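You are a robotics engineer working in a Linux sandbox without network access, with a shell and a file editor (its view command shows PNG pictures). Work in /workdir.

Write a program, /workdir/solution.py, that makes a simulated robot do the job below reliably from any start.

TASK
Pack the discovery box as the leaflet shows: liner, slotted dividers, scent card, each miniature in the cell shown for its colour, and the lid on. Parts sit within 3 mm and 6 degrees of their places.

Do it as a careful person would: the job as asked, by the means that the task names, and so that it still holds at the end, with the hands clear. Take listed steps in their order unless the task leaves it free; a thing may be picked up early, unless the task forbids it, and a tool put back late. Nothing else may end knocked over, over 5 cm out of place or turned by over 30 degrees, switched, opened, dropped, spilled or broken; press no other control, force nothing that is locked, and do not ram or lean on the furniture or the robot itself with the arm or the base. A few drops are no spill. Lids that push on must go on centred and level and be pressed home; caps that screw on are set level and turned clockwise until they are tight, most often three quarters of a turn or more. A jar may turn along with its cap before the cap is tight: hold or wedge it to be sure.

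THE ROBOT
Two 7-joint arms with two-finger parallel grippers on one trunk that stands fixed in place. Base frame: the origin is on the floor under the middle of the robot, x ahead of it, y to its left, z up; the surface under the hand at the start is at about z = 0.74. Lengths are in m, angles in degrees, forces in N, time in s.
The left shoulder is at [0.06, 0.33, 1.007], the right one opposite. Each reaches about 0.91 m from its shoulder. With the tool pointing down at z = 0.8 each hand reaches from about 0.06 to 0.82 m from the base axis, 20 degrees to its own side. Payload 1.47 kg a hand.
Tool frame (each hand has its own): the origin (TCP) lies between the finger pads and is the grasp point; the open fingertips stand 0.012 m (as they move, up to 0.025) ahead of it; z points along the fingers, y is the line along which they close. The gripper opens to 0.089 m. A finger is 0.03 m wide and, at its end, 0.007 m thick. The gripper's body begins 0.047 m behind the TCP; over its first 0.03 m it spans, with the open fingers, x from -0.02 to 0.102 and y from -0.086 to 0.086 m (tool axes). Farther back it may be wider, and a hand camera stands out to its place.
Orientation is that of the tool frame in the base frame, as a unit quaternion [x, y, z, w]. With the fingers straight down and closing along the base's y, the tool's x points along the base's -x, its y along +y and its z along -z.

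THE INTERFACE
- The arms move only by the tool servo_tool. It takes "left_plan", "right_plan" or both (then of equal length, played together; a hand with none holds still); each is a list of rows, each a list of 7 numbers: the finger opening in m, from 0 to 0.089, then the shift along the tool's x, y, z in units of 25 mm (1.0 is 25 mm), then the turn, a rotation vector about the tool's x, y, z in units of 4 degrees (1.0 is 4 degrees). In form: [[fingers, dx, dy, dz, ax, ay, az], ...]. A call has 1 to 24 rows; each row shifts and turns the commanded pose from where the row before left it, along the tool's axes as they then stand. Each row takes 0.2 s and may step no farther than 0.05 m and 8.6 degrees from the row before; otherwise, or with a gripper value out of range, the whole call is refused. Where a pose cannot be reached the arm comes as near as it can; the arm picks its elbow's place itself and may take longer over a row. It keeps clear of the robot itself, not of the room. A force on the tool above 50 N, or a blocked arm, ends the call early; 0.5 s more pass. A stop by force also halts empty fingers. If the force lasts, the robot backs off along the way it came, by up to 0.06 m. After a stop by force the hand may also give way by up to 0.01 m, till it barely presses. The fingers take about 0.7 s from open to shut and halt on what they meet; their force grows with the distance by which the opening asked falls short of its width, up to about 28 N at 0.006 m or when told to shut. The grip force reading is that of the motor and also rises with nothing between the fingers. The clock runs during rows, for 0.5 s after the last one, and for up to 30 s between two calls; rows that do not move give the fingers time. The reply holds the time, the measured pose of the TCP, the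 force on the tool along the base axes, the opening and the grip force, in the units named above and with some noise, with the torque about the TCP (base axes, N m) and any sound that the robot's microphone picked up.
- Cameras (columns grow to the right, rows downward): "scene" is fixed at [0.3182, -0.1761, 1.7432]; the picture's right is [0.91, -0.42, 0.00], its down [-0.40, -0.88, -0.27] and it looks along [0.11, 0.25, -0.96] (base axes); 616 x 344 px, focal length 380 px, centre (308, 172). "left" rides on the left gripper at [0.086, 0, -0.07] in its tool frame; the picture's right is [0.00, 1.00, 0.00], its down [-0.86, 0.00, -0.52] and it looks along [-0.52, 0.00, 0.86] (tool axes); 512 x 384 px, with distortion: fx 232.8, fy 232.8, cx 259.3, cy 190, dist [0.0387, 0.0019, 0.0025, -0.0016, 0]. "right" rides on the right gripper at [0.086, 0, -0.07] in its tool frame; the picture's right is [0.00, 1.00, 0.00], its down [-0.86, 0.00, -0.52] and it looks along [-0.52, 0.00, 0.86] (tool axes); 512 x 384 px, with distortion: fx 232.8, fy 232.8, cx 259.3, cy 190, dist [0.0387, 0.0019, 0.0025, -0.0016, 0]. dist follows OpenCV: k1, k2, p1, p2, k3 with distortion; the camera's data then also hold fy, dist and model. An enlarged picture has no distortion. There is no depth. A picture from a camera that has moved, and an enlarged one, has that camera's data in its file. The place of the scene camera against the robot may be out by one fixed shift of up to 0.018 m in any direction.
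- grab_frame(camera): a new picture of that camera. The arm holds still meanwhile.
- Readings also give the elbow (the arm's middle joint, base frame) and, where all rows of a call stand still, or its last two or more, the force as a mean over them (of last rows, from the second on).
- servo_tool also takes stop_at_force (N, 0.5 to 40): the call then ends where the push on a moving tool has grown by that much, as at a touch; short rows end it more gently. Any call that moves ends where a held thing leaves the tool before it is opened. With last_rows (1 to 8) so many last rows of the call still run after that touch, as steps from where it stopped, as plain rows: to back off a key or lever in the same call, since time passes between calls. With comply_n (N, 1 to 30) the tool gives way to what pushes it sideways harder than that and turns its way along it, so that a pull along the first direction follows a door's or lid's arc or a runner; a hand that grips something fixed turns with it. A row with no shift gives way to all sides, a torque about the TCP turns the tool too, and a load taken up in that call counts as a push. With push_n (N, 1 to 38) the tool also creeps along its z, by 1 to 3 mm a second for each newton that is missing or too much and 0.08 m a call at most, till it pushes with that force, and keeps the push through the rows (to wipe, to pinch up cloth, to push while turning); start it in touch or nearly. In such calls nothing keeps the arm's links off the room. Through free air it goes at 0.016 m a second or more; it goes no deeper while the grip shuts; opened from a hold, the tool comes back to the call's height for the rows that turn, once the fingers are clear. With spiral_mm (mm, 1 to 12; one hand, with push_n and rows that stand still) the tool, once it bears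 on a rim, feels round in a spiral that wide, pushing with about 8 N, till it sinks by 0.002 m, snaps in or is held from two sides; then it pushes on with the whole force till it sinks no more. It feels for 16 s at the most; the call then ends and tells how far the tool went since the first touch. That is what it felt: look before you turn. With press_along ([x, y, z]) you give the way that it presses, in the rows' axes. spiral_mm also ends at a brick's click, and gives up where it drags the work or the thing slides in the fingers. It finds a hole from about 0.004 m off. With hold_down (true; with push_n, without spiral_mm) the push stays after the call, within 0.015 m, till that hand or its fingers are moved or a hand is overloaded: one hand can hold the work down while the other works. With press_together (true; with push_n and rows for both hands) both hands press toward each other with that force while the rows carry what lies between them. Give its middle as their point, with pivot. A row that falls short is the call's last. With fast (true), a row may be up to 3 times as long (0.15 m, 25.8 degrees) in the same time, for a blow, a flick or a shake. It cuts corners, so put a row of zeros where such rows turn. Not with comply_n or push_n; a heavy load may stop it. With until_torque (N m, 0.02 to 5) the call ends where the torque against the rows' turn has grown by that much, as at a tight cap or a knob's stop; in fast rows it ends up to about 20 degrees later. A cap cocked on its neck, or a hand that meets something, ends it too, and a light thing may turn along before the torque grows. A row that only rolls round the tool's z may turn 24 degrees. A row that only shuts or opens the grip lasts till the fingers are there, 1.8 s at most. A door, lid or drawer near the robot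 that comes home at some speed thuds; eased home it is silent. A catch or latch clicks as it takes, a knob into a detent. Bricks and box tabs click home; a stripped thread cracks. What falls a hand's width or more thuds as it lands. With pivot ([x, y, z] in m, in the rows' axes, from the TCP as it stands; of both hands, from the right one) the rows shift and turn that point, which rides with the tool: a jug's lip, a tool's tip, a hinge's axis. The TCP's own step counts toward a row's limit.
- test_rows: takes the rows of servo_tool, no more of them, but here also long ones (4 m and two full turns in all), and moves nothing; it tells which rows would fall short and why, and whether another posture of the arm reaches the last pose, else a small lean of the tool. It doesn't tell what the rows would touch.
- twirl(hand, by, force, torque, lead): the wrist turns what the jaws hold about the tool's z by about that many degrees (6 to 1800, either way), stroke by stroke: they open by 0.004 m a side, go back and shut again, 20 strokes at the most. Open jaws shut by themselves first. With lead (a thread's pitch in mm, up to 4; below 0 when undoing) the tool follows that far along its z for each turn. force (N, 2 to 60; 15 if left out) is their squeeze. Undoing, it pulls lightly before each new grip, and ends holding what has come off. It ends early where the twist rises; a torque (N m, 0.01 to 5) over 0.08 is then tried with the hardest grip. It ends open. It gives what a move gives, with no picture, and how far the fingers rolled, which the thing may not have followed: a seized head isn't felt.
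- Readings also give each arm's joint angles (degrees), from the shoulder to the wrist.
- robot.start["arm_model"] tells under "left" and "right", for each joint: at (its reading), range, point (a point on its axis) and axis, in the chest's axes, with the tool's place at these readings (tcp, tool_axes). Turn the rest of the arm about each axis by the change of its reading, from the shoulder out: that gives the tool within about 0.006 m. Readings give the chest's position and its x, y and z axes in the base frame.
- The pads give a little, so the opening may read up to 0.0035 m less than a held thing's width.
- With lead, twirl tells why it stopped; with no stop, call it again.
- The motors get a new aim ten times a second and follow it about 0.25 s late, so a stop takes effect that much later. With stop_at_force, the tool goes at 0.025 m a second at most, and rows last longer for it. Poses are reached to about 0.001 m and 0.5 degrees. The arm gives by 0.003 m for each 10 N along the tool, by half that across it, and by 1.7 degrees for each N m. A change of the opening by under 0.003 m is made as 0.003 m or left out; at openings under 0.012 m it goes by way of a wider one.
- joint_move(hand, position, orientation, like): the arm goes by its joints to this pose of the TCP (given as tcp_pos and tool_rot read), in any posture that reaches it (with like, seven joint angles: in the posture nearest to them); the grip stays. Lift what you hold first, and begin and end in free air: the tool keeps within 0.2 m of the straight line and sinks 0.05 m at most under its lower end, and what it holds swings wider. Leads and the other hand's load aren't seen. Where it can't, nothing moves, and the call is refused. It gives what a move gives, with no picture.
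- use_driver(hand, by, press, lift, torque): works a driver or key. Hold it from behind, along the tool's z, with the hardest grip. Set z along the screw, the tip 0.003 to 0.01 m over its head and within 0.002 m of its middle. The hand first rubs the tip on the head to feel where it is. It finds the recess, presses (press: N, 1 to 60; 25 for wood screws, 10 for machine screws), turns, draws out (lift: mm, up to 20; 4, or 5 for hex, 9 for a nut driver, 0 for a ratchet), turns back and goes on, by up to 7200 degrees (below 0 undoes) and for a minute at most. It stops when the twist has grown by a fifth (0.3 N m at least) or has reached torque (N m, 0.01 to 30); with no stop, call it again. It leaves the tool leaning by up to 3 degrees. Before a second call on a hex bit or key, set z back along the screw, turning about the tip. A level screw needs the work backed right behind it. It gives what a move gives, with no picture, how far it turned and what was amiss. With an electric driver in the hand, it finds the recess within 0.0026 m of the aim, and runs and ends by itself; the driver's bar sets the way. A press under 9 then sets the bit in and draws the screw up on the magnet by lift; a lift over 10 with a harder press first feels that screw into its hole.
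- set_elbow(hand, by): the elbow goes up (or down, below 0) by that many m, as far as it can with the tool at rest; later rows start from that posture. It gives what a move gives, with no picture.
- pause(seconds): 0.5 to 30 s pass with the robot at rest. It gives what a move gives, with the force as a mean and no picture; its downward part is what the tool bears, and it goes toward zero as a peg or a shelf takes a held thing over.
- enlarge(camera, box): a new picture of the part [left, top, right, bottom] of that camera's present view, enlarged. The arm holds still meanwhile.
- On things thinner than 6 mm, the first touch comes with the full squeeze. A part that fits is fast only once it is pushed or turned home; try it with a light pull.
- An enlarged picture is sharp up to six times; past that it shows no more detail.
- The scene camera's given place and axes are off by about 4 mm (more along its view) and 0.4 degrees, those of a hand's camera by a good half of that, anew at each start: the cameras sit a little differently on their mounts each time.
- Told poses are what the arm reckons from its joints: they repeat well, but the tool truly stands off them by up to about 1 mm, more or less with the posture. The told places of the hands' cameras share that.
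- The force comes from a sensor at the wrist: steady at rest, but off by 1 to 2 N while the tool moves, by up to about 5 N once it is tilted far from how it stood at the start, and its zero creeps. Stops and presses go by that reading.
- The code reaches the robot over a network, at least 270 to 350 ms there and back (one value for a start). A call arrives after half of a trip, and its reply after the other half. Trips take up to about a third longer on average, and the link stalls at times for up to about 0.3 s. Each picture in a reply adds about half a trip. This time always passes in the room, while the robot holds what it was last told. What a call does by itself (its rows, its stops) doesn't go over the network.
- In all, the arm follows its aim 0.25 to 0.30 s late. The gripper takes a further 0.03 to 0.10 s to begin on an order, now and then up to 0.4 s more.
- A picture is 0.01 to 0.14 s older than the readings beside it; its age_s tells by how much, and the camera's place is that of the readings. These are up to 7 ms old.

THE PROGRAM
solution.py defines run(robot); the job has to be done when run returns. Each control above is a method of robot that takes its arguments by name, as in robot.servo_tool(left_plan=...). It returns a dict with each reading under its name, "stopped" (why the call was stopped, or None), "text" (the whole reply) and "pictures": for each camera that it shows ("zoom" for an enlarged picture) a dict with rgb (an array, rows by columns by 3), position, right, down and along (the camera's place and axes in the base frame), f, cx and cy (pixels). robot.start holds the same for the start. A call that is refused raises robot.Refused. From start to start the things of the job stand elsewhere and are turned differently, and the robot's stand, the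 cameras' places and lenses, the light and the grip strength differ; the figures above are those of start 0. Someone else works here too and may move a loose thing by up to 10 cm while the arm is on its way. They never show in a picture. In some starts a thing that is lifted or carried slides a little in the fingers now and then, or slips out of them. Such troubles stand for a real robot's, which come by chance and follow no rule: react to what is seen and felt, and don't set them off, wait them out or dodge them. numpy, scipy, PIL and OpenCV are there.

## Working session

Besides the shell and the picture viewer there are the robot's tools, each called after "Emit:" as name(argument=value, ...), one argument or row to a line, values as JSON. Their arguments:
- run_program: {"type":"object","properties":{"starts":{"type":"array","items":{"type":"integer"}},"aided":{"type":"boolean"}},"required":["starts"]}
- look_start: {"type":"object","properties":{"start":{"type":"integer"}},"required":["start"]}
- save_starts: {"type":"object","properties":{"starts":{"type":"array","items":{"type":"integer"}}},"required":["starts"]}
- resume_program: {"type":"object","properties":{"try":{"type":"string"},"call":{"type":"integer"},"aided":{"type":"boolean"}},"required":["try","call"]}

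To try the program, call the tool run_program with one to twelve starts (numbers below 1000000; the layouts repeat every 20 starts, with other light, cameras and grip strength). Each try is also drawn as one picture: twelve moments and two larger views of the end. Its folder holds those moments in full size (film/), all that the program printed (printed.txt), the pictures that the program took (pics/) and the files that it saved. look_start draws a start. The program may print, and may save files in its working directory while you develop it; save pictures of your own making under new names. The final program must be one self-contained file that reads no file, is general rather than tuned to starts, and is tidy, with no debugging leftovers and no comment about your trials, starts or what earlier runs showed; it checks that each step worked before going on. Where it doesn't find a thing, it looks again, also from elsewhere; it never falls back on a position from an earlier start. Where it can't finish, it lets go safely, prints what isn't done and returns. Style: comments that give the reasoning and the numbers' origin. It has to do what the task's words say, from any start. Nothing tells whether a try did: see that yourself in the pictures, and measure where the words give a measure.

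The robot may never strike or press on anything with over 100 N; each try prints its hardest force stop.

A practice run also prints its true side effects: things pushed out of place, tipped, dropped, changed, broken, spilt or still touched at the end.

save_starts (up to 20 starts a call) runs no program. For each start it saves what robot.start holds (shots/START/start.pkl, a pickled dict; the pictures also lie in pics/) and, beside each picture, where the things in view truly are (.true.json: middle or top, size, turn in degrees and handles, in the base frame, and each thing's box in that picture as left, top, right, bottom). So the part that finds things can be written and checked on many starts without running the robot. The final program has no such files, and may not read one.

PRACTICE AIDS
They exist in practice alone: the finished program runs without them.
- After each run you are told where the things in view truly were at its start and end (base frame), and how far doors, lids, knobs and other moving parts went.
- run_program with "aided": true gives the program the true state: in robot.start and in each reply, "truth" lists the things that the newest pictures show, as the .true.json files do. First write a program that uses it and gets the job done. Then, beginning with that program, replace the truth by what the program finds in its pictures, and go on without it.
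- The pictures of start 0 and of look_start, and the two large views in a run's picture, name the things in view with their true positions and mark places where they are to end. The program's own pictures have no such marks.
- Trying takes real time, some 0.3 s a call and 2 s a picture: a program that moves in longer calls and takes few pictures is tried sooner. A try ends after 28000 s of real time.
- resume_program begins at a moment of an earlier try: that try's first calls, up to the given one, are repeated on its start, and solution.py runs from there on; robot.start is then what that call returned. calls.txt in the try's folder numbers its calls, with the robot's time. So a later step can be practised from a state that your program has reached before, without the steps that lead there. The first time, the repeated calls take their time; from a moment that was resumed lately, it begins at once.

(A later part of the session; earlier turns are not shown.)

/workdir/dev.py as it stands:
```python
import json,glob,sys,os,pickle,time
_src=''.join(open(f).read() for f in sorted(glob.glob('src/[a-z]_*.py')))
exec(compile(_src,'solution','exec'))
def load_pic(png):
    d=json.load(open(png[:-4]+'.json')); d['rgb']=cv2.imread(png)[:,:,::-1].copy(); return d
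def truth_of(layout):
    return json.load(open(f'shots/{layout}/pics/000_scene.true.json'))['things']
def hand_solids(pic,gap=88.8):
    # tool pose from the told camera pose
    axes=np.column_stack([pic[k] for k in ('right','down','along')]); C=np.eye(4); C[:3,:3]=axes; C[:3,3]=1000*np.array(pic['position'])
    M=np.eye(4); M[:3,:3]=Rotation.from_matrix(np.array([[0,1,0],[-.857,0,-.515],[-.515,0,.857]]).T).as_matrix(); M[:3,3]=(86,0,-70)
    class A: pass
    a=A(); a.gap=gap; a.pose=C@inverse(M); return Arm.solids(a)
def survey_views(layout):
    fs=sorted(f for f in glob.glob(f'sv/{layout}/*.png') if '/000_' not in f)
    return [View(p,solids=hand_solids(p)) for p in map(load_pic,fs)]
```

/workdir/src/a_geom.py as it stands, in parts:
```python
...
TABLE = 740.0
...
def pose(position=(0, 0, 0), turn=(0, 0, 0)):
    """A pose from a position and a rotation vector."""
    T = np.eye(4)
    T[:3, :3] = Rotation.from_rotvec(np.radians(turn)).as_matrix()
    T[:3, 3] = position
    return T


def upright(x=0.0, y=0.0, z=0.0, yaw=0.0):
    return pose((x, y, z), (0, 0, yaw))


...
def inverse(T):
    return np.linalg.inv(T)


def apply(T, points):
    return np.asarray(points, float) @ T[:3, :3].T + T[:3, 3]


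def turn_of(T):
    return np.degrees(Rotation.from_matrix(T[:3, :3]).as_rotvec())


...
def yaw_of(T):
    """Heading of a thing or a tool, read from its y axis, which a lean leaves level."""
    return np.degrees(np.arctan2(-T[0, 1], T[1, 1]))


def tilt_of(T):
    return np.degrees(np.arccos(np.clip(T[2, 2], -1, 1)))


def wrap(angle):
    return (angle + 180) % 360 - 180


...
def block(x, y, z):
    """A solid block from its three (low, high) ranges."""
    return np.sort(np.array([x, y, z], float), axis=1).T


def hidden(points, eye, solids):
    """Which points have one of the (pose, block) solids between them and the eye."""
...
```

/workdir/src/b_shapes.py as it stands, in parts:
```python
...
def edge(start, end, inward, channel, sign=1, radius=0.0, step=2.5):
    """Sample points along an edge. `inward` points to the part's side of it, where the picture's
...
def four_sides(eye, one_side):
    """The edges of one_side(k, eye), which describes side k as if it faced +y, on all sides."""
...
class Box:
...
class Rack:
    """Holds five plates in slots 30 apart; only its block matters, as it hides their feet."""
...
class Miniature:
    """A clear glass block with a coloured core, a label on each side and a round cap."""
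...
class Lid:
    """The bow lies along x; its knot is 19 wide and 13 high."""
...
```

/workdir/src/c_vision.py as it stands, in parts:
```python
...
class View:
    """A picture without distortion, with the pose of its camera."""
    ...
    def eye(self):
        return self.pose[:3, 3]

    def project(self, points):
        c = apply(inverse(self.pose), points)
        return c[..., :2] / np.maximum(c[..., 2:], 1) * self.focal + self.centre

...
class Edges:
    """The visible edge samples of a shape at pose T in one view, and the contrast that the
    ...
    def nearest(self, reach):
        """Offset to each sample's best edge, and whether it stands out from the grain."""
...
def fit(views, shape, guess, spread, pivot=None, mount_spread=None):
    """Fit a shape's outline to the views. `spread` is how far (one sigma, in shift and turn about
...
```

View /workdir/v/a.png

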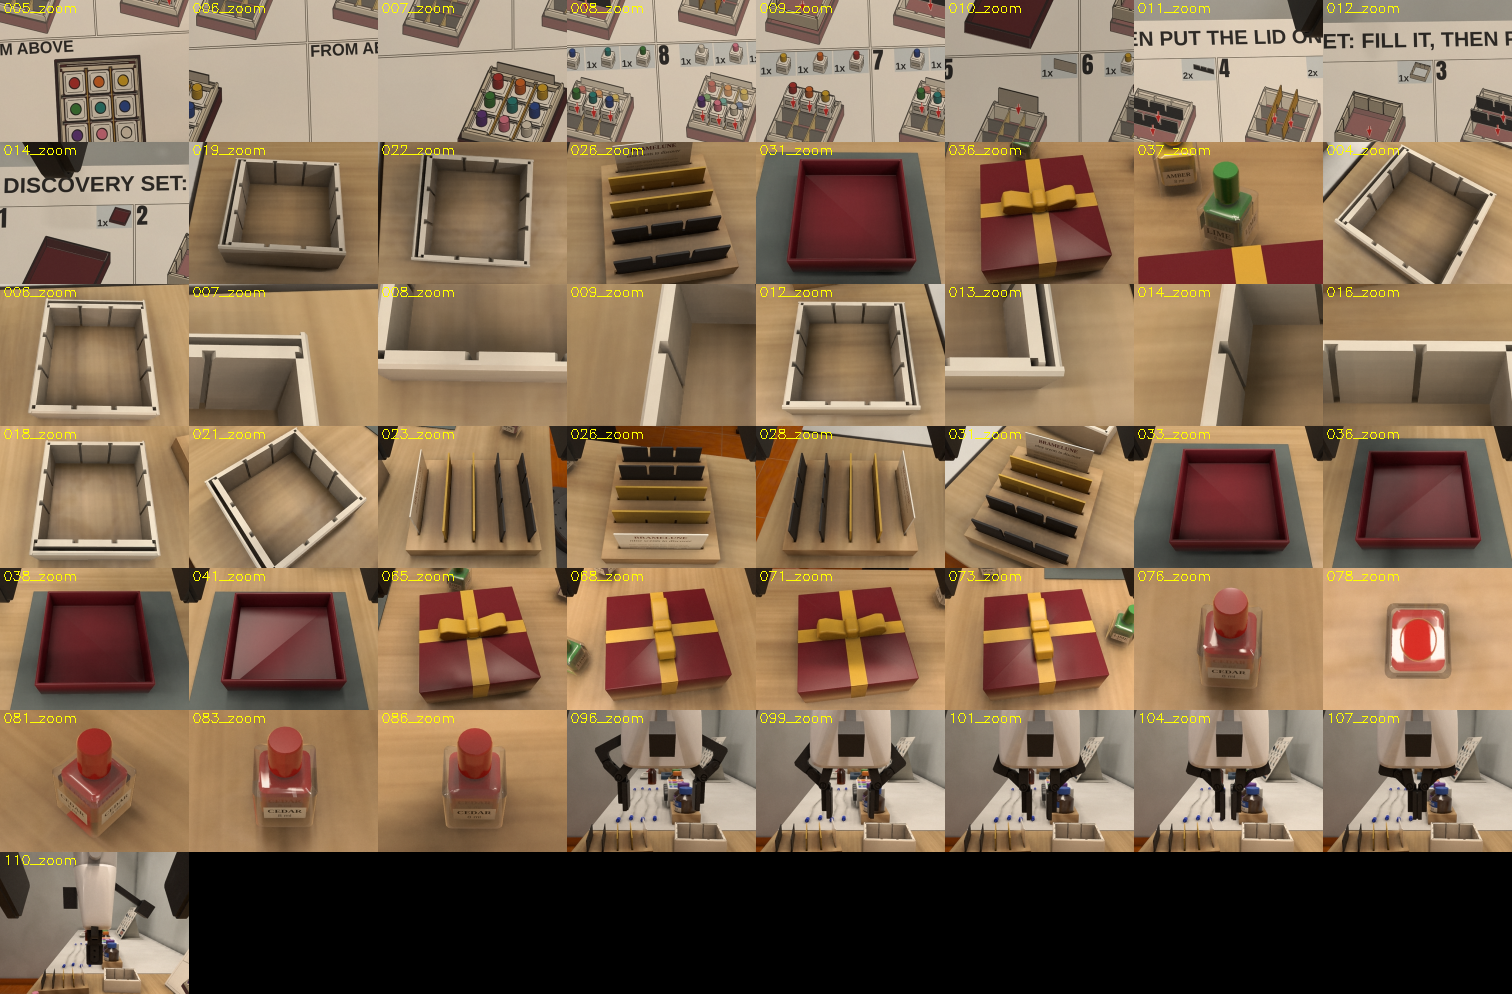

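```bash
cd /workdir; cat >> dev.py <<'EOF'
def overlay(view,shape,T,im=None):
    if im is None: im=view.rgb[:,:,::-1].copy()
    e=Edges(view,shape,T,1.5)
    if e.count:
        sc=max(0.5,2*e.pixel)
        off,found=e.nearest(sc)
        for u,o,f in zip(view.project(e.points),off,found):
            cv2.circle(im,tuple((u*16).astype(int).tolist()),12,(0,255,0) if f and abs(o)<0.6*sc else (255,0,255),-1,cv2.LINE_AA,4)
    return im
def fmt(T): return f'[{T[0,3]:.1f} {T[1,3]:.1f} {T[2,3]:.1f} yaw {yaw_of(T):.1f} tilt {min(tilt_of(T),180-tilt_of(T)):.1f}]'
def fmt6(D): return np.round(np.r_[D[:3,3],turn_of(D)],2).tolist()
def grid(ims,n,out='v/a.png',scale=1):
    h=max(i.shape[0] for i in ims); w=max(i.shape[1] for i in ims)
    ims=[cv2.copyMakeBorder(i,0,h-i.shape[0],0,w-i.shape[1],0) for i in ims]
    while len(ims)%n: ims.append(np.zeros_like(ims[0]))
    im=np.vstack([np.hstack(ims[i:i+n]) for i in range(0,len(ims),n)])
    cv2.imwrite(out,im if scale==1 else cv2.resize(im,None,fx=scale,fy=scale,interpolation=cv2.INTER_AREA))
EOF
python3 -c "
from dev import *
ims=[]
for n in ('076','078','081','083','086'):
    v=View(load_pic(f'runs/005_start6/pics/{n}_zoom.png'))
    fs=[fit([v],Miniature(),upright(677,-201,740,y),(2,2,.3,.3,.3,5)) for y in range(-45,45,15)]
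    print(n,[(round(f.matched,2),round(yaw_of(f.pose),1)) for f in fs]); f=max(fs,key=lambda f:f.matched); print(fmt(f.pose),f.count)
    ims.append(overlay(v,Miniature(),f.pose)[::-1,::-1])
ims.append(cv2.imread('runs/003_start6/pics/005_zoom.png')[::-1,::-1])
grid(ims,3)"
```

```text
076 [(np.float64(0.32), np.float64(-41.8)), (np.float64(0.39), np.float64(-27.7)), (np.float64(0.68), np.float64(-4.8)), (np.float64(0.75), np.float64(-2.8)), (np.float64(0.68), np.float64(-1.1)), (np.float64(0.4), np.float64(24.7))]
[677.5 -199.3 740.1 yaw -2.8 tilt 0.1] 104
078 [(np.float64(0.54), np.float64(-45.1)), (np.float64(0.51), np.float64(-28.8)), (np.float64(0.69), np.float64(-5.9)), (np.float64(0.79), np.float64(-1.1)), (np.float64(0.52), np.float64(9.5)), (np.float64(0.53), np.float64(29.2))]
[677.0 -199.9 740.0 yaw -1.1 tilt 0.1] 136
081 [(np.float64(0.37), np.float64(-44.4)), (np.float64(0.34), np.float64(-30.9)), (np.float64(0.67), np.float64(-3.8)), (np.float64(0.66), np.float64(-3.1)), (np.float64(0.34), np.float64(6.7)), (np.float64(0.31), np.float64(28.1))]
[675.4 -201.1 740.0 yaw -3.8 tilt 0.0] 132
083 [(np.float64(0.33), np.float64(-48.0)), (np.float64(0.45), np.float64(-28.7)), (np.float64(0.77), np.float64(-4.1)), (np.float64(0.72), np.float64(-3.1)), (np.float64(0.58), np.float64(-0.6)), (np.float64(0.45), np.float64(26.2))]
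[675.6 -202.2 740.0 yaw -4.1 tilt 0.1] 103
086 [(np.float64(0.28), np.float64(-42.8)), (np.float64(0.43), np.float64(-29.4)), (np.float64(0.6), np.float64(-5.0)), (np.float64(0.61), np.float64(-2.8)), (np.float64(0.44), np.float64(21.3)), (np.float64(0.45), np.float64(26.4))]
[678.6 -201.6 740.0 yaw -2.8 tilt 0.1] 103
```

View /workdir/v/a.png

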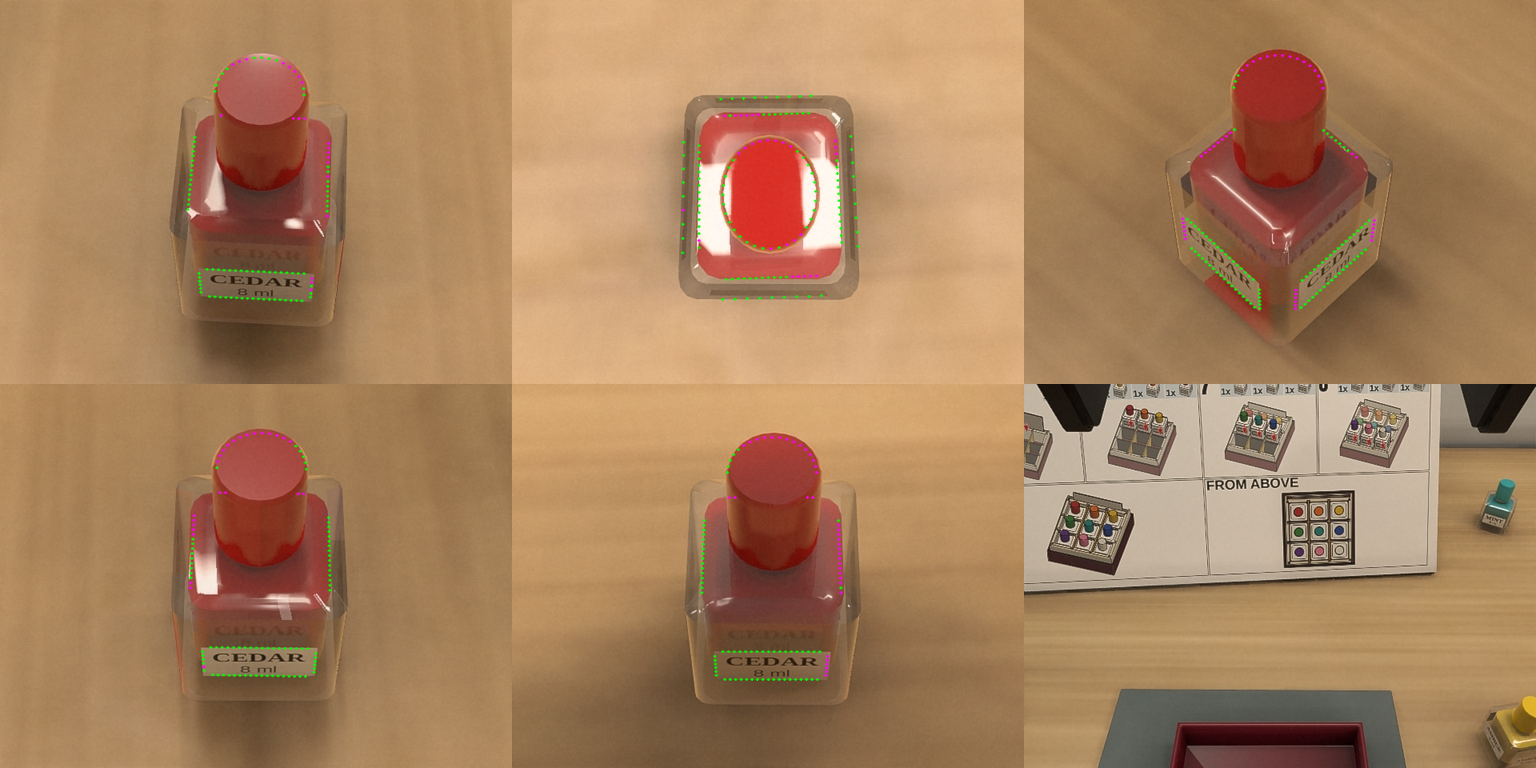

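```bash
cd /workdir; cat > t2.py <<'EOF'
from dev import *
vs=[View(load_pic(f'runs/005_start6/pics/{n}_zoom.png')) for n in ('076','078','081','083','086')]
class M(Miniature):
    P=dict(cap=7.3,height=56.,lw=10.,l0=12.,l1=23.,core=12.,half=14.5,gl=14.5)
    solids=[block((-9, 9), (-9, 9), (3, 30)), block((-4.9, 4.9), (-4.9, 4.9), (33, 55.5))]
    def outline(self,eye):
        P=self.P
        def side(k, eye):
            edges = []
            if abs(eye[1]) < 25: edges += edge((-7, P['core']-3, 31.3), (7, P['core']-3, 31.3), -Y - Z, "any", 0, radius=3, step=1)
            if abs(eye[1]) < 25: edges += edge((-9, P['gl']-1.5, 34.3), (9, P['gl']-1.5, 34.3), -Y - Z, "any", 0, radius=1.5, step=2)
            if eye[1] > 0.3 * eye[2]:
                for z, inward in ((P['l0'], Z), (P['l1'], -Z)): edges += edge((-9, P['half'], z), (9, P['half'], z), inward, "light", step=1)
                for s in (-1, 1): edges += edge((P['lw'] * s, P['half'], 13), (P['lw'] * s, P['half'], 22), -s * X,"light", step=1.5)
            return edges
        edges = four_sides(eye, side)
        for angle in np.radians(np.arange(0, 360, 10)):
            out = np.array([np.cos(angle), np.sin(angle), 0])
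            if out @ eye < 0 or np.hypot(*eye[:2]) < 25:
                point, along = P['cap'] * out + P['height'] * Z, np.cross(Z, out)
                edges += edge(point - 0.1 * along, point + 0.1 * along, -out, "any", 0)
        return edges
m=M(); T=upright(677,-201,740,-3)
for v in vs: v.pose=v.told@pose((1,-2.2,1.5))
def cost():
    c=0
    for v in vs:
        e=Edges(v,m,T,1.5); o,f=e.nearest(.6); c+=np.sum(np.where(f,np.minimum(o**2,.25),.25))/e.count
    return c
for it in range(5):
    f=fit(vs,m,T,(2,2,.1,.1,.1,2),mount_spread=(2.5,2.5,2.5,.2,.2,.2)); T=f.pose
    for k in m.P:
        if k=='height': continue
        b=m.P[k]; best=[]
        for d in (-.4,-.2,-.1,0,.1,.2,.4): m.P[k]=b+d; best.append((cost(),d))
        m.P[k]=round(b+min(best)[1],2)
    print(round(f.matched,2),fmt(T),fmt6(inverse(vs[0].told)@vs[0].pose),m.P)
grid([overlay(v,m,T)[::-1,::-1] for v in vs],3)
EOF
python3 t2.py
```

```text
0.95 [676.9 -200.8 740.0 yaw -3.1 tilt 0.0] [0.94, -1.34, 2.6, 0.05, -0.02, 0.03] {'cap': 7.1, 'height': 56.0, 'lw': 10.0, 'l0': 12.1, 'l1': 23.2, 'core': 12.0, 'half': 14.5, 'gl': 14.5}
0.97 [676.9 -200.8 740.0 yaw -3.1 tilt 0.0] [0.87, -1.42, 2.61, 0.02, 0.01, -0.0] {'cap': 7.1, 'height': 56.0, 'lw': 10.0, 'l0': 12.3, 'l1': 23.3, 'core': 12.0, 'half': 14.6, 'gl': 14.5}
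0.97 [676.9 -200.8 740.0 yaw -3.1 tilt 0.0] [0.87, -1.45, 2.64, 0.02, 0.0, 0.0] {'cap': 7.1, 'height': 56.0, 'lw': 10.0, 'l0': 12.3, 'l1': 23.4, 'core': 12.0, 'half': 14.6, 'gl': 14.5}
0.99 [676.9 -200.8 740.0 yaw -3.1 tilt 0.0] [0.88, -1.41, 2.62, 0.03, 0.0, 0.0] {'cap': 7.1, 'height': 56.0, 'lw': 10.0, 'l0': 12.5, 'l1': 23.5, 'core': 12.0, 'half': 14.7, 'gl': 14.5}
0.98 [676.9 -200.8 740.0 yaw -3.1 tilt 0.0] [0.88, -1.45, 2.64, 0.02, -0.0, 0.01] {'cap': 7.1, 'height': 56.0, 'lw': 10.0, 'l0': 12.6, 'l1': 23.6, 'core': 12.0, 'half': 14.7, 'gl': 14.5}
```

View /workdir/v/a.png

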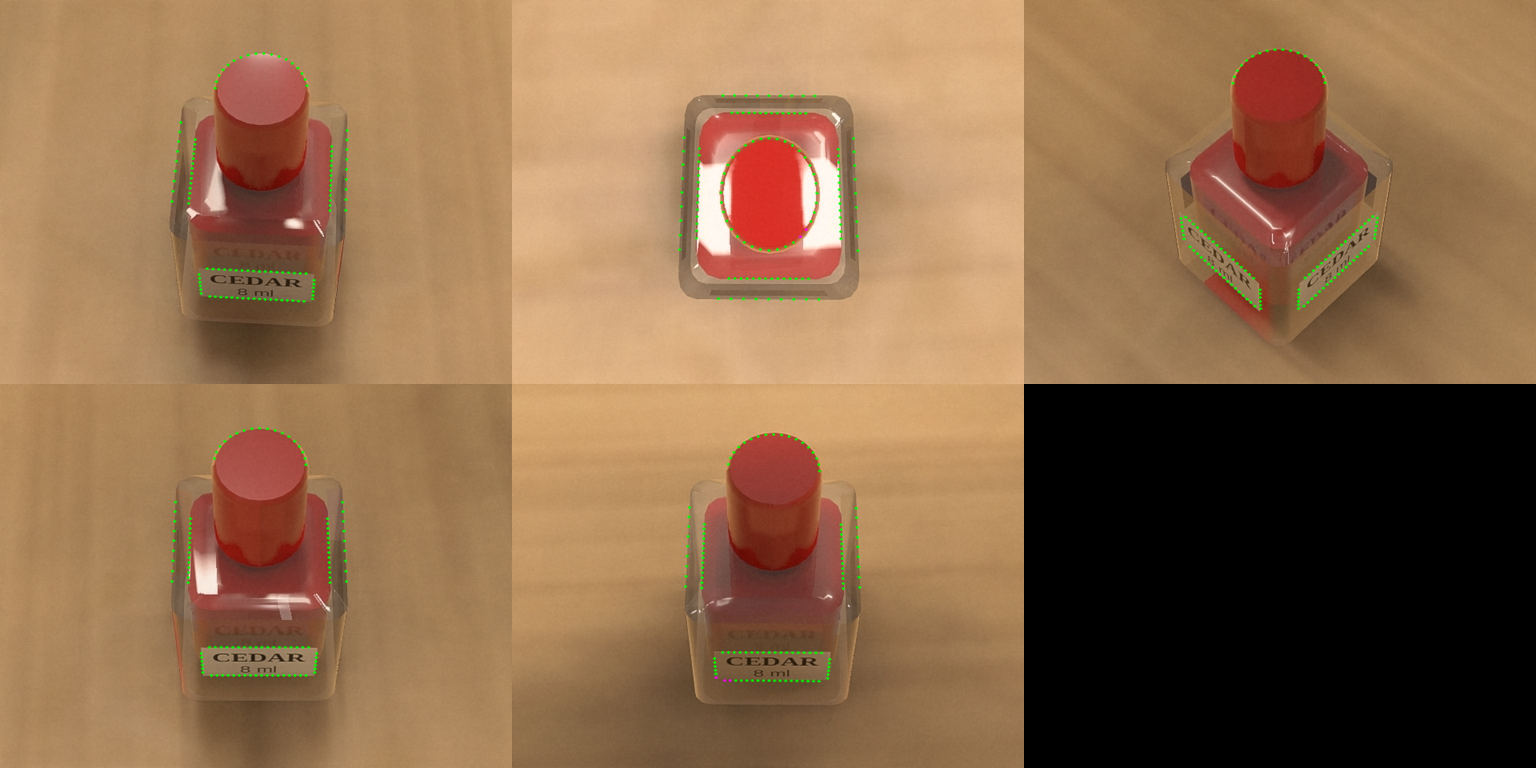

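```bash
cd /workdir; mkdir -p old; cp -r src old/src1; cat > t3.py <<'EOF'
from dev import *
WOOD=np.array([1,.85,.64],np.float32)
# name: (hue, hue half width, lowest sat, highest sat, lowest value, highest value)
COLOURS={"red":(2,10,.42,1,.62,9),"orange":(24,8,.52,1,.7,9),"yellow":(45,8,.52,1,.7,9),"green":(112,28,.24,1,.4,9),
 "teal":(180,22,.26,1,.45,9),"blue":(228,18,.3,1,.45,9),"purple":(272,24,.24,1,.4,9),"pink":(337,16,.2,.5,.78,9),"white":(0,360,-1,.17,.8,9),
 "maroon":(352,18,.17,1,.2,.95),"gold":(40,10,.55,1,.3,9),"black":(0,360,-1,9,-1,.36),"wood":(35,10,.22,.5,.55,9),"mat":(0,360,-1,.15,.35,.75)}
def prep(v):
    hsv=cv2.cvtColor(v.rgb.astype(np.float32)/255,cv2.COLOR_RGB2HSV)
    m=(abs(hsv[...,0]-40)<13)&(abs(hsv[...,1]-.4)<.15)&(hsv[...,2]>.3)
    wood=np.median(v.rgb[m],0)
    v.hsv=cv2.cvtColor((cv2.GaussianBlur(v.rgb.astype(np.float32),(0,0),.6)/wood*WOOD).astype(np.float32),cv2.COLOR_RGB2HSV)
    h,w=v.rgb.shape[:2]
    uu=np.stack(np.meshgrid(np.arange(0,w,4),np.arange(0,h,4)),-1).reshape(-1,2)
    P=apply(v.pose,np.c_[(uu-v.centre)/v.focal,np.ones(len(uu))]*400)
    free=~hidden(P,v.eye,v.solids).reshape(h//4,w//4)
    free=cv2.resize(free.astype(np.uint8),(w,h),interpolation=cv2.INTER_NEAREST)&(v.rgb.max(2)>0)
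    v.free=cv2.erode(free,np.ones((7,7),np.uint8)).astype(np.float32)
    v.cache={}
def member(v,name):
    if name not in v.cache:
        hue,w,s0,s1,v0,v1=COLOURS[name]; h,s,val=cv2.split(v.hsv)
        m=np.minimum.reduce([(w-abs(wrap(h-hue)))/4,(s-s0)/.08,(s1-s)/.08+(s1>=1),(val-v0)/.1,(v1-val)/.1])
        v.cache[name]=(np.clip(m+.5,0,1)*v.free).astype(np.float32)
    return v.cache[name]
CELL=2.
class TableMap:
    def __init__(s,views,low=(150,-650),high=(1000,550)):
        s.views=views; s.xy=np.stack(np.meshgrid(np.arange(low[0],high[0],CELL),np.arange(low[1],high[1],CELL)),-1); s.cache={}
    def layer(s,colours,height):
        if (colours,height) not in s.cache:
            P=np.dstack([s.xy,np.full(s.xy.shape[:2],TABLE+height)]); tot=seen=0
            for v in s.views:
                u=v.project(P).astype(np.float32)
                slant=np.linalg.norm(s.xy-v.eye[:2],axis=2)/(v.eye[2]-TABLE)
                w=np.interp(slant,(.1,.3,1,1.5),(.3,1,1,0)).astype(np.float32)
                tot=tot+w*cv2.remap(sum(member(v,c) for c in colours.split()),u,None,cv2.INTER_LINEAR)
                seen=seen+w*cv2.remap(v.free,u,None,cv2.INTER_LINEAR)
            s.cache[colours,height]=tot/np.maximum(seen,.2)
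        return s.cache[colours,height]
    def search(s,pattern,yaws,size,avoid=()):
        k=np.arange(-int(size/CELL),int(size/CELL)+1)*CELL; gx,gy=np.meshgrid(k,k)
        ok=np.ones(s.xy.shape[:2],bool)
        for T,ext,mg in avoid:
            p=apply(inverse(T),np.dstack([s.xy,np.full(ok.shape,TABLE)]))[...,:2]
            ok&=~np.all((p>ext[0,:2]-mg)&(p<ext[1,:2]+mg),2)
        best=np.full(ok.shape,-9.); by=np.zeros(ok.shape)
        for yaw in yaws:
            c,sn=np.cos(np.radians(yaw)),np.sin(np.radians(yaw)); x,y=c*gx+sn*gy,c*gy-sn*gx
            ks={}
            for w,col,h,reg in pattern:
                m=reg(x,y).astype(np.float32); ks[col,h]=ks.get((col,h),0)+w*m/m.sum()
            sc=sum(cv2.filter2D(s.layer(*key),-1,K,borderType=cv2.BORDER_CONSTANT) for key,K in ks.items())
            by[sc>best]=yaw; best=np.maximum(best,sc)
        best[~ok]=-9
        i=np.unravel_index(best.argmax(),best.shape); sc=best[i]
        best[np.linalg.norm(s.xy-s.xy[i],axis=2)<min(size,70)]=-9
        j=np.unravel_index(best.argmax(),best.shape)
        return upright(*s.xy[i],TABLE,by[i]),sc,best[j],s.xy[j]
sq=lambda a,b:lambda x,y:(np.maximum(abs(x),abs(y))>=a)&(np.maximum(abs(x),abs(y))<b)
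rd=lambda a,b:lambda x,y:(np.hypot(x,y)>=a)&(np.hypot(x,y)<b)
rc=lambda x0,x1,*ys:lambda x,y:(abs(x)>=x0)&(abs(x)<x1)&np.any([(y>=a)&(y<b) for a,b in ys],0)
cross=lambda x,y:(np.minimum(abs(x),abs(y))<7)&sq(0,57)(x,y)
BOX=[(.6,'maroon',18,sq(45,58)),(.4,'maroon',18,sq(0,30)),(-.7,'maroon',18,sq(66,76)),(-1,'gold',40,sq(0,20))]
LID=[(.5,'gold',40,cross),(.5,'maroon',40,lambda x,y:(np.minimum(abs(x),abs(y))>11)&sq(0,57)(x,y)),(-.5,'gold',40,lambda x,y:(np.minimum(abs(x),abs(y))>11)&sq(0,57)(x,y))]
LINER=[(1.2,'white',40,sq(50,55)),(-.7,'white',40,sq(0,35)),(-.5,'white',40,sq(62,70))]
RACK=[(.7,'black',35,rc(0,50,(-63,-57),(-33,-27))),(.7,'gold',35,rc(0,50,(-3,3),(27,33))),(-.7,'black',35,rc(58,66,(-65,-25))),(-.7,'gold',35,rc(58,66,(-5,35))),(-.3,'black',35,rc(0,50,(-48,-42),(-78,-72))),(-.3,'gold',35,rc(0,50,(12,18),(-18,-12)))]
LEAF=[(1,'white',4,rc(0,205,(0,20))),(-.5,'white',4,rc(0,205,(-22,-4))),(-.5,'white',4,rc(218,238,(-10,10)))]
MINI=lambda c:[(.5,c,54,rd(0,6)),(.5,c,32,rd(0,11)),(-1.5,c,32,rd(26,36)),(.2,'wood mat',20,rd(26,36))]
if __name__=='__main__':
  for l in range(20):
    t0=time.time(); vs=survey_views(l); [prep(v) for v in vs]; tr={}
    for t in truth_of(l): tr.setdefault(t['name'],t)
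    M=TableMap(vs); av=[]; out=f'{l:2d}'
    for nm,pat,yaws,size,key,mod,ext in (('leaf',LEAF,range(-110,-69,2),250,None,360,block((-210,210),(0,200),(0,1))),('lid',LID,range(0,90,4),85,None,90,Lid.extent),('box',BOX,range(0,90,4),110,'discovery box',90,Box.extent),('rack',RACK,range(0,360,5),100,'yellow divider',360,Rack.extent),('liner',LINER,range(0,90,4),100,'grooved liner',90,Box.extent)):
        T,s,s2,_=M.search(pat,yaws,size,av); av.append((T,ext,10))
        out+=f' | {nm} {s:.2f}/{s2:.2f}'
        if key: out+=f' e{np.linalg.norm(T[:2,3]-1000*np.array(tr[key]["centre"][:2])):.0f},{(yaw_of(T)-tr[key]["yaw"]+mod/2)%mod-mod/2:.0f}'
        else: out+=f' {T[0,3]:.0f},{T[1,3]:.0f},{yaw_of(T):.0f}'
    out+='\n    '
    for c in list(COLOURS)[:9]:
        T,s,s2,p2=M.search(MINI(c),[0],38,av); av.append((T,Miniature.extent,10))
        out+=f' {c[:3]} {s:.2f}/{s2:.2f} e{np.linalg.norm(T[:2,3]-1000*np.array(tr[c+" miniature"]["centre"][:2])):.0f}'
    print(out,f'{time.time()-t0:.0f}s')
EOF
python3 t3.py
```

```text
 0 | leaf 0.86/0.66 756,104,-88 | lid 0.92/0.47 394,-38,76 | box 0.96/0.31 e2,0 | rack 1.17/0.59 e1,-1 | liner 0.95/0.50 e3,0
     red 0.76/0.20 e4 ora 0.88/0.68 e3 yel 0.89/0.20 e1 gre 1.07/0.20 e3 tea 1.05/0.20 e4 blu 1.00/0.73 e4 pur 0.98/0.20 e4 pin 0.86/0.20 e4 whi 1.11/0.75 e3 7s
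 1 | leaf 0.81/0.80 656,28,-92 | lid 0.92/0.47 298,-144,-0 | box 0.96/0.28 e2,1 | rack 1.29/0.67 e2,0 | liner 0.87/0.51 e6,1
     red 0.72/0.23 e4 ora 0.97/0.88 e1 yel 1.04/0.25 e1 gre 1.07/0.20 e1 tea 0.90/0.20 e1 blu 1.11/0.87 e2 pur 1.02/0.20 e2 pin 0.98/0.20 e2 whi 1.06/0.58 e3 7s
 2 | leaf 0.87/0.68 818,100,-88 | lid 0.74/0.48 500,100,84 | box 0.95/0.30 e1,1 | rack 0.83/0.45 e1,-1 | liner 0.78/0.54 e8,0
     red 0.99/0.21 e1 ora 1.14/0.66 e5 yel 0.83/0.23 e4 gre 0.87/0.21 e3 tea 0.89/0.20 e0 blu 1.06/0.71 e1 pur 0.90/0.20 e0 pin 0.89/0.20 e1 whi 1.11/0.84 e1 7s
 3 | leaf 0.83/0.62 788,-12,-96 | lid 0.85/0.48 494,-290,72 | box 0.90/0.29 e1,0 | rack 0.96/0.46 e2,-1 | liner 0.91/0.45 e1,0
     red 0.81/0.30 e2 ora 1.02/0.45 e4 yel 0.86/0.33 e3 gre 1.10/0.20 e3 tea 0.99/0.20 e1 blu 1.06/0.84 e1 pur 1.05/0.52 e1 pin 1.07/0.20 e1 whi 1.19/0.67 e2 7s
 4 | leaf 0.83/0.65 760,-30,-86 | lid 0.82/0.45 440,-370,12 | box 0.95/0.31 e3,1 | rack 0.43/0.42 e5,2 | liner 0.87/0.48 e1,-1
     red 0.86/0.23 e5 ora 0.91/0.65 e3 yel 0.99/0.46 e2 gre 0.90/0.20 e4 tea 0.97/0.20 e4 blu 0.96/0.76 e3 pur 0.91/0.43 e4 pin 0.87/0.20 e4 whi 1.05/0.77 e5 7s
 5 | leaf 0.87/0.67 774,64,-86 | lid 0.94/0.49 396,-248,88 | box 0.89/0.34 e2,-2 | rack 1.01/0.56 e3,-1 | liner 1.01/0.52 e1,0
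     red 0.90/0.21 e2 ora 1.04/0.66 e5 yel 1.07/0.20 e2 gre 1.09/0.20 e2 tea 0.86/0.20 e2 blu 1.07/0.72 e4 pur 1.02/0.20 e2 pin 1.15/0.20 e3 whi 1.07/0.85 e2 6s
 6 | leaf 0.88/0.68 800,152,-86 | lid 0.80/0.48 498,-124,8 | box 0.94/0.28 e4,-2 | rack 0.69/0.42 e2,1 | liner 1.04/0.46 e3,1
     red 0.97/0.20 e3 ora 1.08/0.64 e3 yel 0.90/0.21 e3 gre 0.85/0.20 e4 tea 1.02/0.20 e4 blu 1.09/0.69 e4 pur 1.09/0.20 e3 pin 1.17/0.20 e4 whi 1.12/0.71 e3 7s
 7 | leaf 0.82/0.64 738,86,-88 | lid 0.76/0.48 516,-138,76 | box 0.95/0.30 e5,0 | rack 1.05/0.59 e3,1 | liner 0.96/0.48 e4,1
     red 0.70/0.20 e4 ora 0.99/0.66 e3 yel 0.96/0.27 e3 gre 1.08/0.20 e6 tea 1.13/0.20 e4 blu 1.11/0.71 e4 pur 1.12/0.20 e4 pin 0.98/0.20 e4 whi 1.04/0.73 e5 7s
 8 | leaf 0.86/0.64 736,18,-94 | lid 0.89/0.48 426,-314,40 | box 0.94/0.31 e3,2 | rack 0.95/0.55 e3,-2 | liner 0.95/0.48 e5,-1
     red 1.04/0.20 e1 ora 0.91/0.66 e3 yel 0.91/0.32 e5 gre 1.14/0.20 e3 tea 1.00/0.20 e1 blu 0.96/0.79 e4 pur 0.69/0.45 e8 pin 1.13/0.20 e3 whi 1.13/0.69 e1 7s
 9 | leaf 0.85/0.65 800,28,-82 | lid 0.88/0.48 428,-142,88 | box 0.93/0.29 e2,1 | rack 0.64/0.41 e2,-1 | liner 0.92/0.51 e4,0
     red 0.93/0.20 e2 ora 1.07/0.66 e3 yel 0.96/0.20 e4 gre 1.03/0.20 e3 tea 1.00/0.20 e1 blu 1.08/0.73 e1 pur 0.93/0.20 e1 pin 1.03/0.20 e1 whi 1.04/0.76 e3 7s
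10 | leaf 0.90/0.69 816,-66,-90 | lid 0.86/0.48 492,-346,64 | box 0.92/0.31 e2,-1 | rack 0.64/0.42 e1,1 | liner 0.97/0.47 e3,1
     red 1.02/0.20 e1 ora 1.13/0.66 e1 yel 0.86/0.42 e1 gre 1.08/0.20 e3 tea 0.99/0.20 e3 blu 1.08/0.67 e2 pur 1.12/0.46 e5 pin 1.13/0.20 e1 whi 1.12/0.56 e2 7s
11 | leaf 0.82/0.69 630,-126,-92 | lid 0.91/0.48 318,-400,80 | box 0.96/0.28 e2,0 | rack 1.02/0.43 e0,-1 | liner 0.91/0.56 e3,0
     red 1.13/0.22 e3 ora 1.04/0.67 e2 yel 0.91/0.27 e5 gre 1.17/0.20 e1 tea 1.10/0.20 e0 blu 1.06/0.68 e0 pur 1.13/0.77 e1 pin 1.14/0.20 e2 whi 1.17/0.71 e1 7s
12 | leaf 0.84/0.67 762,108,-88 | lid 0.89/0.48 394,-176,4 | box 0.94/0.32 e5,-2 | rack 1.14/0.57 e1,2 | liner 0.85/0.50 e3,1
     red 0.99/0.20 e2 ora 0.96/0.65 e6 yel 0.94/0.20 e1 gre 1.03/0.20 e1 tea 0.95/0.20 e2 blu 0.86/0.71 e4 pur 1.02/0.20 e3 pin 1.01/0.20 e1 whi 1.05/0.71 e2 7s
13 | leaf 0.83/0.72 716,-44,-92 | lid 0.94/0.48 348,-220,80 | box 0.90/0.31 e0,2 | rack 1.22/0.65 e1,0 | liner 0.99/0.55 e3,2
     red 0.96/0.20 e2 ora 1.11/0.86 e4 yel 1.10/0.25 e2 gre 0.91/0.20 e1 tea 1.11/0.20 e0 blu 1.16/0.74 e1 pur 0.95/0.21 e2 pin 1.07/0.20 e1 whi 1.15/0.60 e1 7s
14 | leaf 0.80/0.69 716,94,-88 | lid 0.84/0.48 370,-76,84 | box 0.89/0.30 e1,0 | rack 1.01/0.50 e2,-3 | liner 0.85/0.51 e3,-2
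     red 0.80/0.21 e1 ora 0.76/0.66 e6 yel 1.01/0.25 e4 gre 0.87/0.20 e4 tea 1.16/0.20 e5 blu 1.07/0.71 e2 pur 1.03/0.44 e2 pin 1.01/0.20 e4 whi 1.13/0.64 e2 7s
15 | leaf 0.85/0.67 668,-72,-84 | lid 0.91/0.48 346,-282,60 | box 0.96/0.30 e4,0 | rack 0.91/0.49 e1,1 | liner 0.92/0.50 e0,-1
     red 0.57/0.20 e7 ora 1.15/0.81 e1 yel 1.10/0.38 e2 gre 1.13/0.20 e3 tea 1.15/0.20 e4 blu 1.12/0.72 e4 pur 1.03/0.59 e3 pin 1.14/0.20 e1 whi 1.10/0.56 e4 7s
16 | leaf 0.85/0.65 752,-16,-88 | lid 0.85/0.48 456,-182,8 | box 0.89/0.28 e2,-2 | rack 0.74/0.41 e0,0 | liner 0.89/0.49 e3,-2
     red 1.06/0.20 e2 ora 0.88/0.66 e6 yel 0.99/0.20 e1 gre 0.90/0.20 e4 tea 1.19/0.20 e3 blu 1.04/0.76 e2 pur 1.11/0.61 e2 pin 1.10/0.20 e1 whi 1.16/0.69 e1 7s
17 | leaf 0.88/0.67 746,72,-92 | lid 0.78/0.48 466,-148,12 | box 0.95/0.30 e3,-1 | rack 0.64/0.43 e5,1 | liner 0.98/0.49 e1,1
     red 0.91/0.20 e1 ora 1.03/0.66 e1 yel 1.09/0.24 e3 gre 0.99/0.20 e1 tea 1.05/0.20 e3 blu 1.09/0.69 e1 pur 1.02/0.20 e2 pin 1.12/0.20 e1 whi 1.15/0.76 e1 7s
18 | leaf 0.84/0.80 692,-16,-94 | lid 0.91/0.47 348,-272,80 | box 0.95/0.29 e4,0 | rack 0.55/0.43 e3,-1 | liner 0.99/0.50 e6,-2
     red 1.03/0.20 e4 ora 0.86/0.81 e662 yel 1.02/0.35 e3 gre 0.81/0.20 e4 tea 0.80/0.20 e1 blu 0.99/0.78 e3 pur 1.06/0.62 e4 pin 0.93/0.20 e3 whi 1.09/0.57 e4 7s
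19 | leaf 0.85/0.82 954,-446,-90 | lid 0.90/0.48 344,-208,84 | box 0.97/0.32 e2,0 | rack 0.53/0.43 e4,-2 | liner 0.85/0.50 e3,2
     red 1.07/0.20 e4 ora 0.82/0.81 e709 yel 0.83/0.24 e3 gre 1.07/0.20 e3 tea 0.87/0.20 e3 blu 1.09/0.67 e1 pur 1.11/0.20 e2 pin 1.06/0.20 e2 whi 1.15/0.62 e1 7s
```

```bash
cd /workdir; python3 - <<'EOF'
s=open('t3.py').read()
s=s.replace("        ok=np.ones(s.xy.shape[:2],bool)\n","        ok=s.inside>edge_\n").replace("size,avoid=()):","size,avoid=(),edge_=10):")
s=s.replace("    def search(","""    def table(s):
        g=ndimage.binary_opening(s.layer('wood mat',0)>.7,np.ones((15,15)))
        wood=s.layer('wood',0)
        lab,n=ndimage.label(g); k=1+np.argmax(ndimage.sum(wood,lab,range(1,n+1)))
        g=ndimage.binary_opening(wood>.7,np.ones((21,21)))
        hull=cv2.convexHull(np.argwhere(g)[:,::-1].astype(np.int32)); m=np.zeros(g.shape,np.uint8); cv2.fillConvexPoly(m,hull,1)
        s.inside=ndimage.distance_transform_edt(np.pad(m,1))[1:-1,1:-1]*CELL
    def search(""")
s=s.replace("M=TableMap(vs); av=[]","M=TableMap(vs); M.table(); av=[]").replace("M.search(pat,yaws,size,av)","M.search(pat,yaws,size,av,60 if nm=='leaf' else 40)")
s=s.replace("(-.5,'white',4,rc(218,238,(-10,10)))]","(-.5,'white',4,rc(218,238,(-10,10))),(.3,'wood',4,rc(218,238,(-10,20))),(.3,'wood',4,rc(0,205,(-22,-4)))]")
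s=s.replace("  for l in range(20):","  ims=[]\n  for l in range(20):")
s+="""    im=np.dstack([M.layer('white',0),M.layer('wood',0),(M.inside>10)*.5]); ims.append((im*255).astype(np.uint8).transpose(1,0,2)[::-1,::-1].copy())
  grid(ims,5,scale=.5)
"""
s=s.replace("e{np.linalg.norm(T[:2,3]-1000*np.array(tr[c+\" miniature\"][\"centre\"][:2])):.0f}'","'+('!!' if np.linalg.norm(T[:2,3]-1000*np.array(tr[c+\" miniature\"][\"centre\"][:2]))>9 else '')+(f'@{p2}' if s2>.55 else '')")
open('t3.py','w').write(s)
EOF
python3 t3.py | cut -c1-170 | awk 'NR%2==1{print substr($0,1,32), substr($0,index($0,"rack"))} NR%2==0{print}'
```

```text
 0 | leaf 1.44/1.18 754,106,-88  rack 1.17/0.20 e1,-1 | liner 0.95/0.39 e3,0
     red 0.76/0.20  ora 0.88/0.61 @[ 314. -280.] yel 0.89/0.20  gre 1.07/0.20  tea 1.05/0.20  blu 1.00/0.73 @[ 510. -520.] pur 0.98/0.20  pin 0.86/0.20  whi 1.11/0.74 @[ 
 1 | leaf 1.40/1.15 656,28,-92 | rack 1.29/0.35 e2,0 | liner 0.87/0.38 e6,1
     red 0.72/0.23  ora 0.97/0.33  yel 1.04/0.25  gre 1.07/0.20  tea 0.90/0.20  blu 1.11/0.83 @[ 414. -520.] pur 1.02/0.20  pin 0.98/0.20  whi 1.06/0.26  8s
 2 | leaf 1.44/1.21 818,100,-88  rack 0.83/0.16 e1,-1 | liner 0.78/0.54 e8,0
     red 0.99/0.21  ora 1.14/0.30  yel 0.83/0.23  gre 0.87/0.21  tea 0.89/0.20  blu 1.06/0.67 @[ 556. -520.] pur 0.90/0.20  pin 0.89/0.20  whi 1.11/0.84 @[ 984. -150.] 8s
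 3 | leaf 1.41/1.14 788,-10,-96  rack 0.96/0.30 e2,-1 | liner 0.91/0.33 e1,0
     red 0.81/0.30  ora 1.02/0.28  yel 0.86/0.33  gre 1.10/0.20  tea 0.99/0.20  blu 1.06/0.84 @[ 556. -630.] pur 1.05/0.20  pin 1.07/0.20  whi 1.19/0.67 @[988. 198.] 8s
 4 | leaf 1.42/1.19 760,-30,-86  rack 0.43/0.20 e5,2 | liner 0.87/0.46 e1,-1
     red 0.86/0.23  ora 0.91/0.47  yel 0.99/0.46  gre 0.90/0.20  tea 0.97/0.20  blu 0.96/0.76 @[ 658. -636.] pur 0.91/0.20  pin 0.87/0.20  whi 1.05/0.71 @[986. 288.] 8s
 5 | leaf 1.44/1.20 774,62,-86 | rack 1.01/0.22 e3,-1 | liner 1.01/0.47 e1,0
     red 0.90/0.21  ora 1.04/0.43  yel 1.07/0.20  gre 1.09/0.20  tea 0.86/0.20  blu 1.07/0.72 @[ 516. -522.] pur 1.02/0.20  pin 1.15/0.20  whi 1.07/0.79 @[984. 380.] 8s
 6 | leaf 1.47/1.22 800,152,-86  rack 0.69/0.16 e2,1 | liner 1.04/0.39 e3,1
     red 0.97/0.20  ora 1.08/0.30  yel 0.90/0.21  gre 0.85/0.20  tea 1.02/0.20  blu 1.09/0.69 @[ 554. -472.] pur 1.09/0.20  pin 1.17/0.20  whi 1.12/0.67 @[984. -90.] 8s
 7 | leaf 1.38/1.16 738,84,-88 | rack 1.05/0.21 e3,1 | liner 0.96/0.48 e4,1
     red 0.70/0.20  ora 0.99/0.50  yel 0.96/0.27  gre 1.08/0.20  tea 1.13/0.20  blu 1.11/0.71 @[ 504. -470.] pur 1.12/0.20  pin 0.98/0.20  whi 1.04/0.58 @[978. 424.] 8s
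 8 | leaf 1.45/1.17 736,18,-94 | rack 0.95/0.30 e3,-2 | liner 0.95/0.46 e5,-1
     red 1.04/0.20  ora 0.91/0.52  yel 0.91/0.32  gre 1.14/0.20  tea 1.00/0.20  blu 0.96/0.79 @[ 500. -634.] pur 0.69/0.20  pin 1.13/0.20  whi 1.13/0.69 @[988. 260.] 8s
 9 | leaf 1.42/1.17 798,28,-82 | rack 0.64/0.18 e2,-1 | liner 0.92/0.39 e4,0
     red 0.93/0.20  ora 1.07/0.30  yel 0.96/0.20  gre 1.03/0.20  tea 1.00/0.20  blu 1.08/0.68 @[ 556. -518.] pur 0.93/0.20  pin 1.03/0.20  whi 1.04/0.76 @[986. 286.] 8s
10 | leaf 1.46/1.20 816,-66,-90  rack 0.64/0.17 e1,1 | liner 0.97/0.33 e3,1
     red 1.02/0.20  ora 1.13/0.36  yel 0.86/0.42  gre 1.08/0.20  tea 0.99/0.20  blu 1.08/0.63 @[ 566. -638.] pur 1.12/0.20  pin 1.13/0.20  whi 1.12/0.39  8s
11 | leaf 1.38/1.16 630,-128,-92 rack 1.02/0.27 e0,-1 | liner 0.91/0.38 e3,0
     red 1.13/0.22  ora 1.04/0.60 @[ 212. -558.] yel 0.91/0.27  gre 1.17/0.20  tea 1.10/0.20  blu 1.06/0.54  pur 1.13/0.20  pin 1.14/0.20  whi 1.17/0.25  8s
12 | leaf 1.42/1.18 762,108,-88  rack 1.14/0.57 e1,2 | liner 0.85/0.37 e3,1
     red 0.99/0.20  ora 0.96/0.51  yel 0.94/0.20  gre 1.03/0.20  tea 0.95/0.20  blu 0.86/0.66 @[ 506. -518.] pur 1.02/0.20  pin 1.01/0.20  whi 1.05/0.54  8s
13 | leaf 1.40/1.18 716,-46,-92  rack 1.22/0.36 e1,0 | liner 0.99/0.39 e3,2
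     red 0.96/0.20  ora 1.11/0.58 @[ 264. -512.] yel 1.10/0.21  gre 0.91/0.20  tea 1.11/0.20  blu 1.16/0.74 @[ 460. -570.] pur 0.95/0.20  pin 1.07/0.20  whi 1.15/0.28  9s
14 | leaf 1.34/1.18 714,94,-88 | rack 1.01/0.50 e2,-3 | liner 0.85/0.36 e3,-2
     red 0.80/0.21  ora 0.76/0.56 @[ 308. -466.] yel 1.01/0.25  gre 0.87/0.20  tea 1.16/0.20  blu 1.07/0.70 @[ 506. -564.] pur 1.03/0.20  pin 1.01/0.20  whi 1.13/0.50  8s
15 | leaf 1.43/1.16 668,-76,-84  rack 0.91/0.49 e1,1 | liner 0.92/0.42 e0,-1
     red 0.57/0.20  ora 1.15/0.57 @[ 262. -522.] yel 1.10/0.38  gre 1.13/0.20  tea 1.15/0.20  blu 1.12/0.72 @[ 458. -610.] pur 1.03/0.20  pin 1.14/0.20  whi 1.10/0.33  9s
16 | leaf 1.43/1.17 752,-16,-88  rack 0.74/0.31 e0,0 | liner 0.89/0.36 e3,-2
     red 1.06/0.20  ora 0.88/0.35  yel 0.99/0.20  gre 0.90/0.20  tea 1.19/0.20  blu 1.04/0.76 @[ 626. -640.] pur 1.11/0.20  pin 1.10/0.20  whi 1.16/0.69 @[988. 226.] 9s
17 | leaf 1.46/1.19 746,72,-92 | rack 0.64/0.29 e5,1 | liner 0.98/0.47 e1,1
     red 0.91/0.20  ora 1.03/0.54  yel 1.09/0.24  gre 0.99/0.20  tea 1.05/0.20  blu 1.09/0.69 @[ 508. -514.] pur 1.02/0.20  pin 1.12/0.20  whi 1.15/0.69 @[984. 382.] 8s
18 | leaf 1.42/1.16 690,-18,-94  rack 0.55/0.37 e3,-1 | liner 0.99/0.36 e6,-2
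     red 1.03/0.20  ora 0.81/0.57 @[ 260. -518.] yel 1.02/0.35  gre 0.81/0.20  tea 0.80/0.20  blu 0.99/0.78 @[ 448. -630.] pur 1.06/0.20  pin 0.93/0.20  whi 1.09/0.32  8s
19 | leaf 1.39/1.18 706,78,-92 | rack 0.53/0.31 e4,-2 | liner 0.85/0.38 e3,2
     red 1.07/0.20  ora 0.81/0.56 @[ 260. -520.] yel 0.83/0.24  gre 1.07/0.20  tea 0.87/0.20  blu 1.09/0.67 @[ 454. -476.] pur 1.11/0.20  pin 1.06/0.20  whi 1.15/0.49  8s
```

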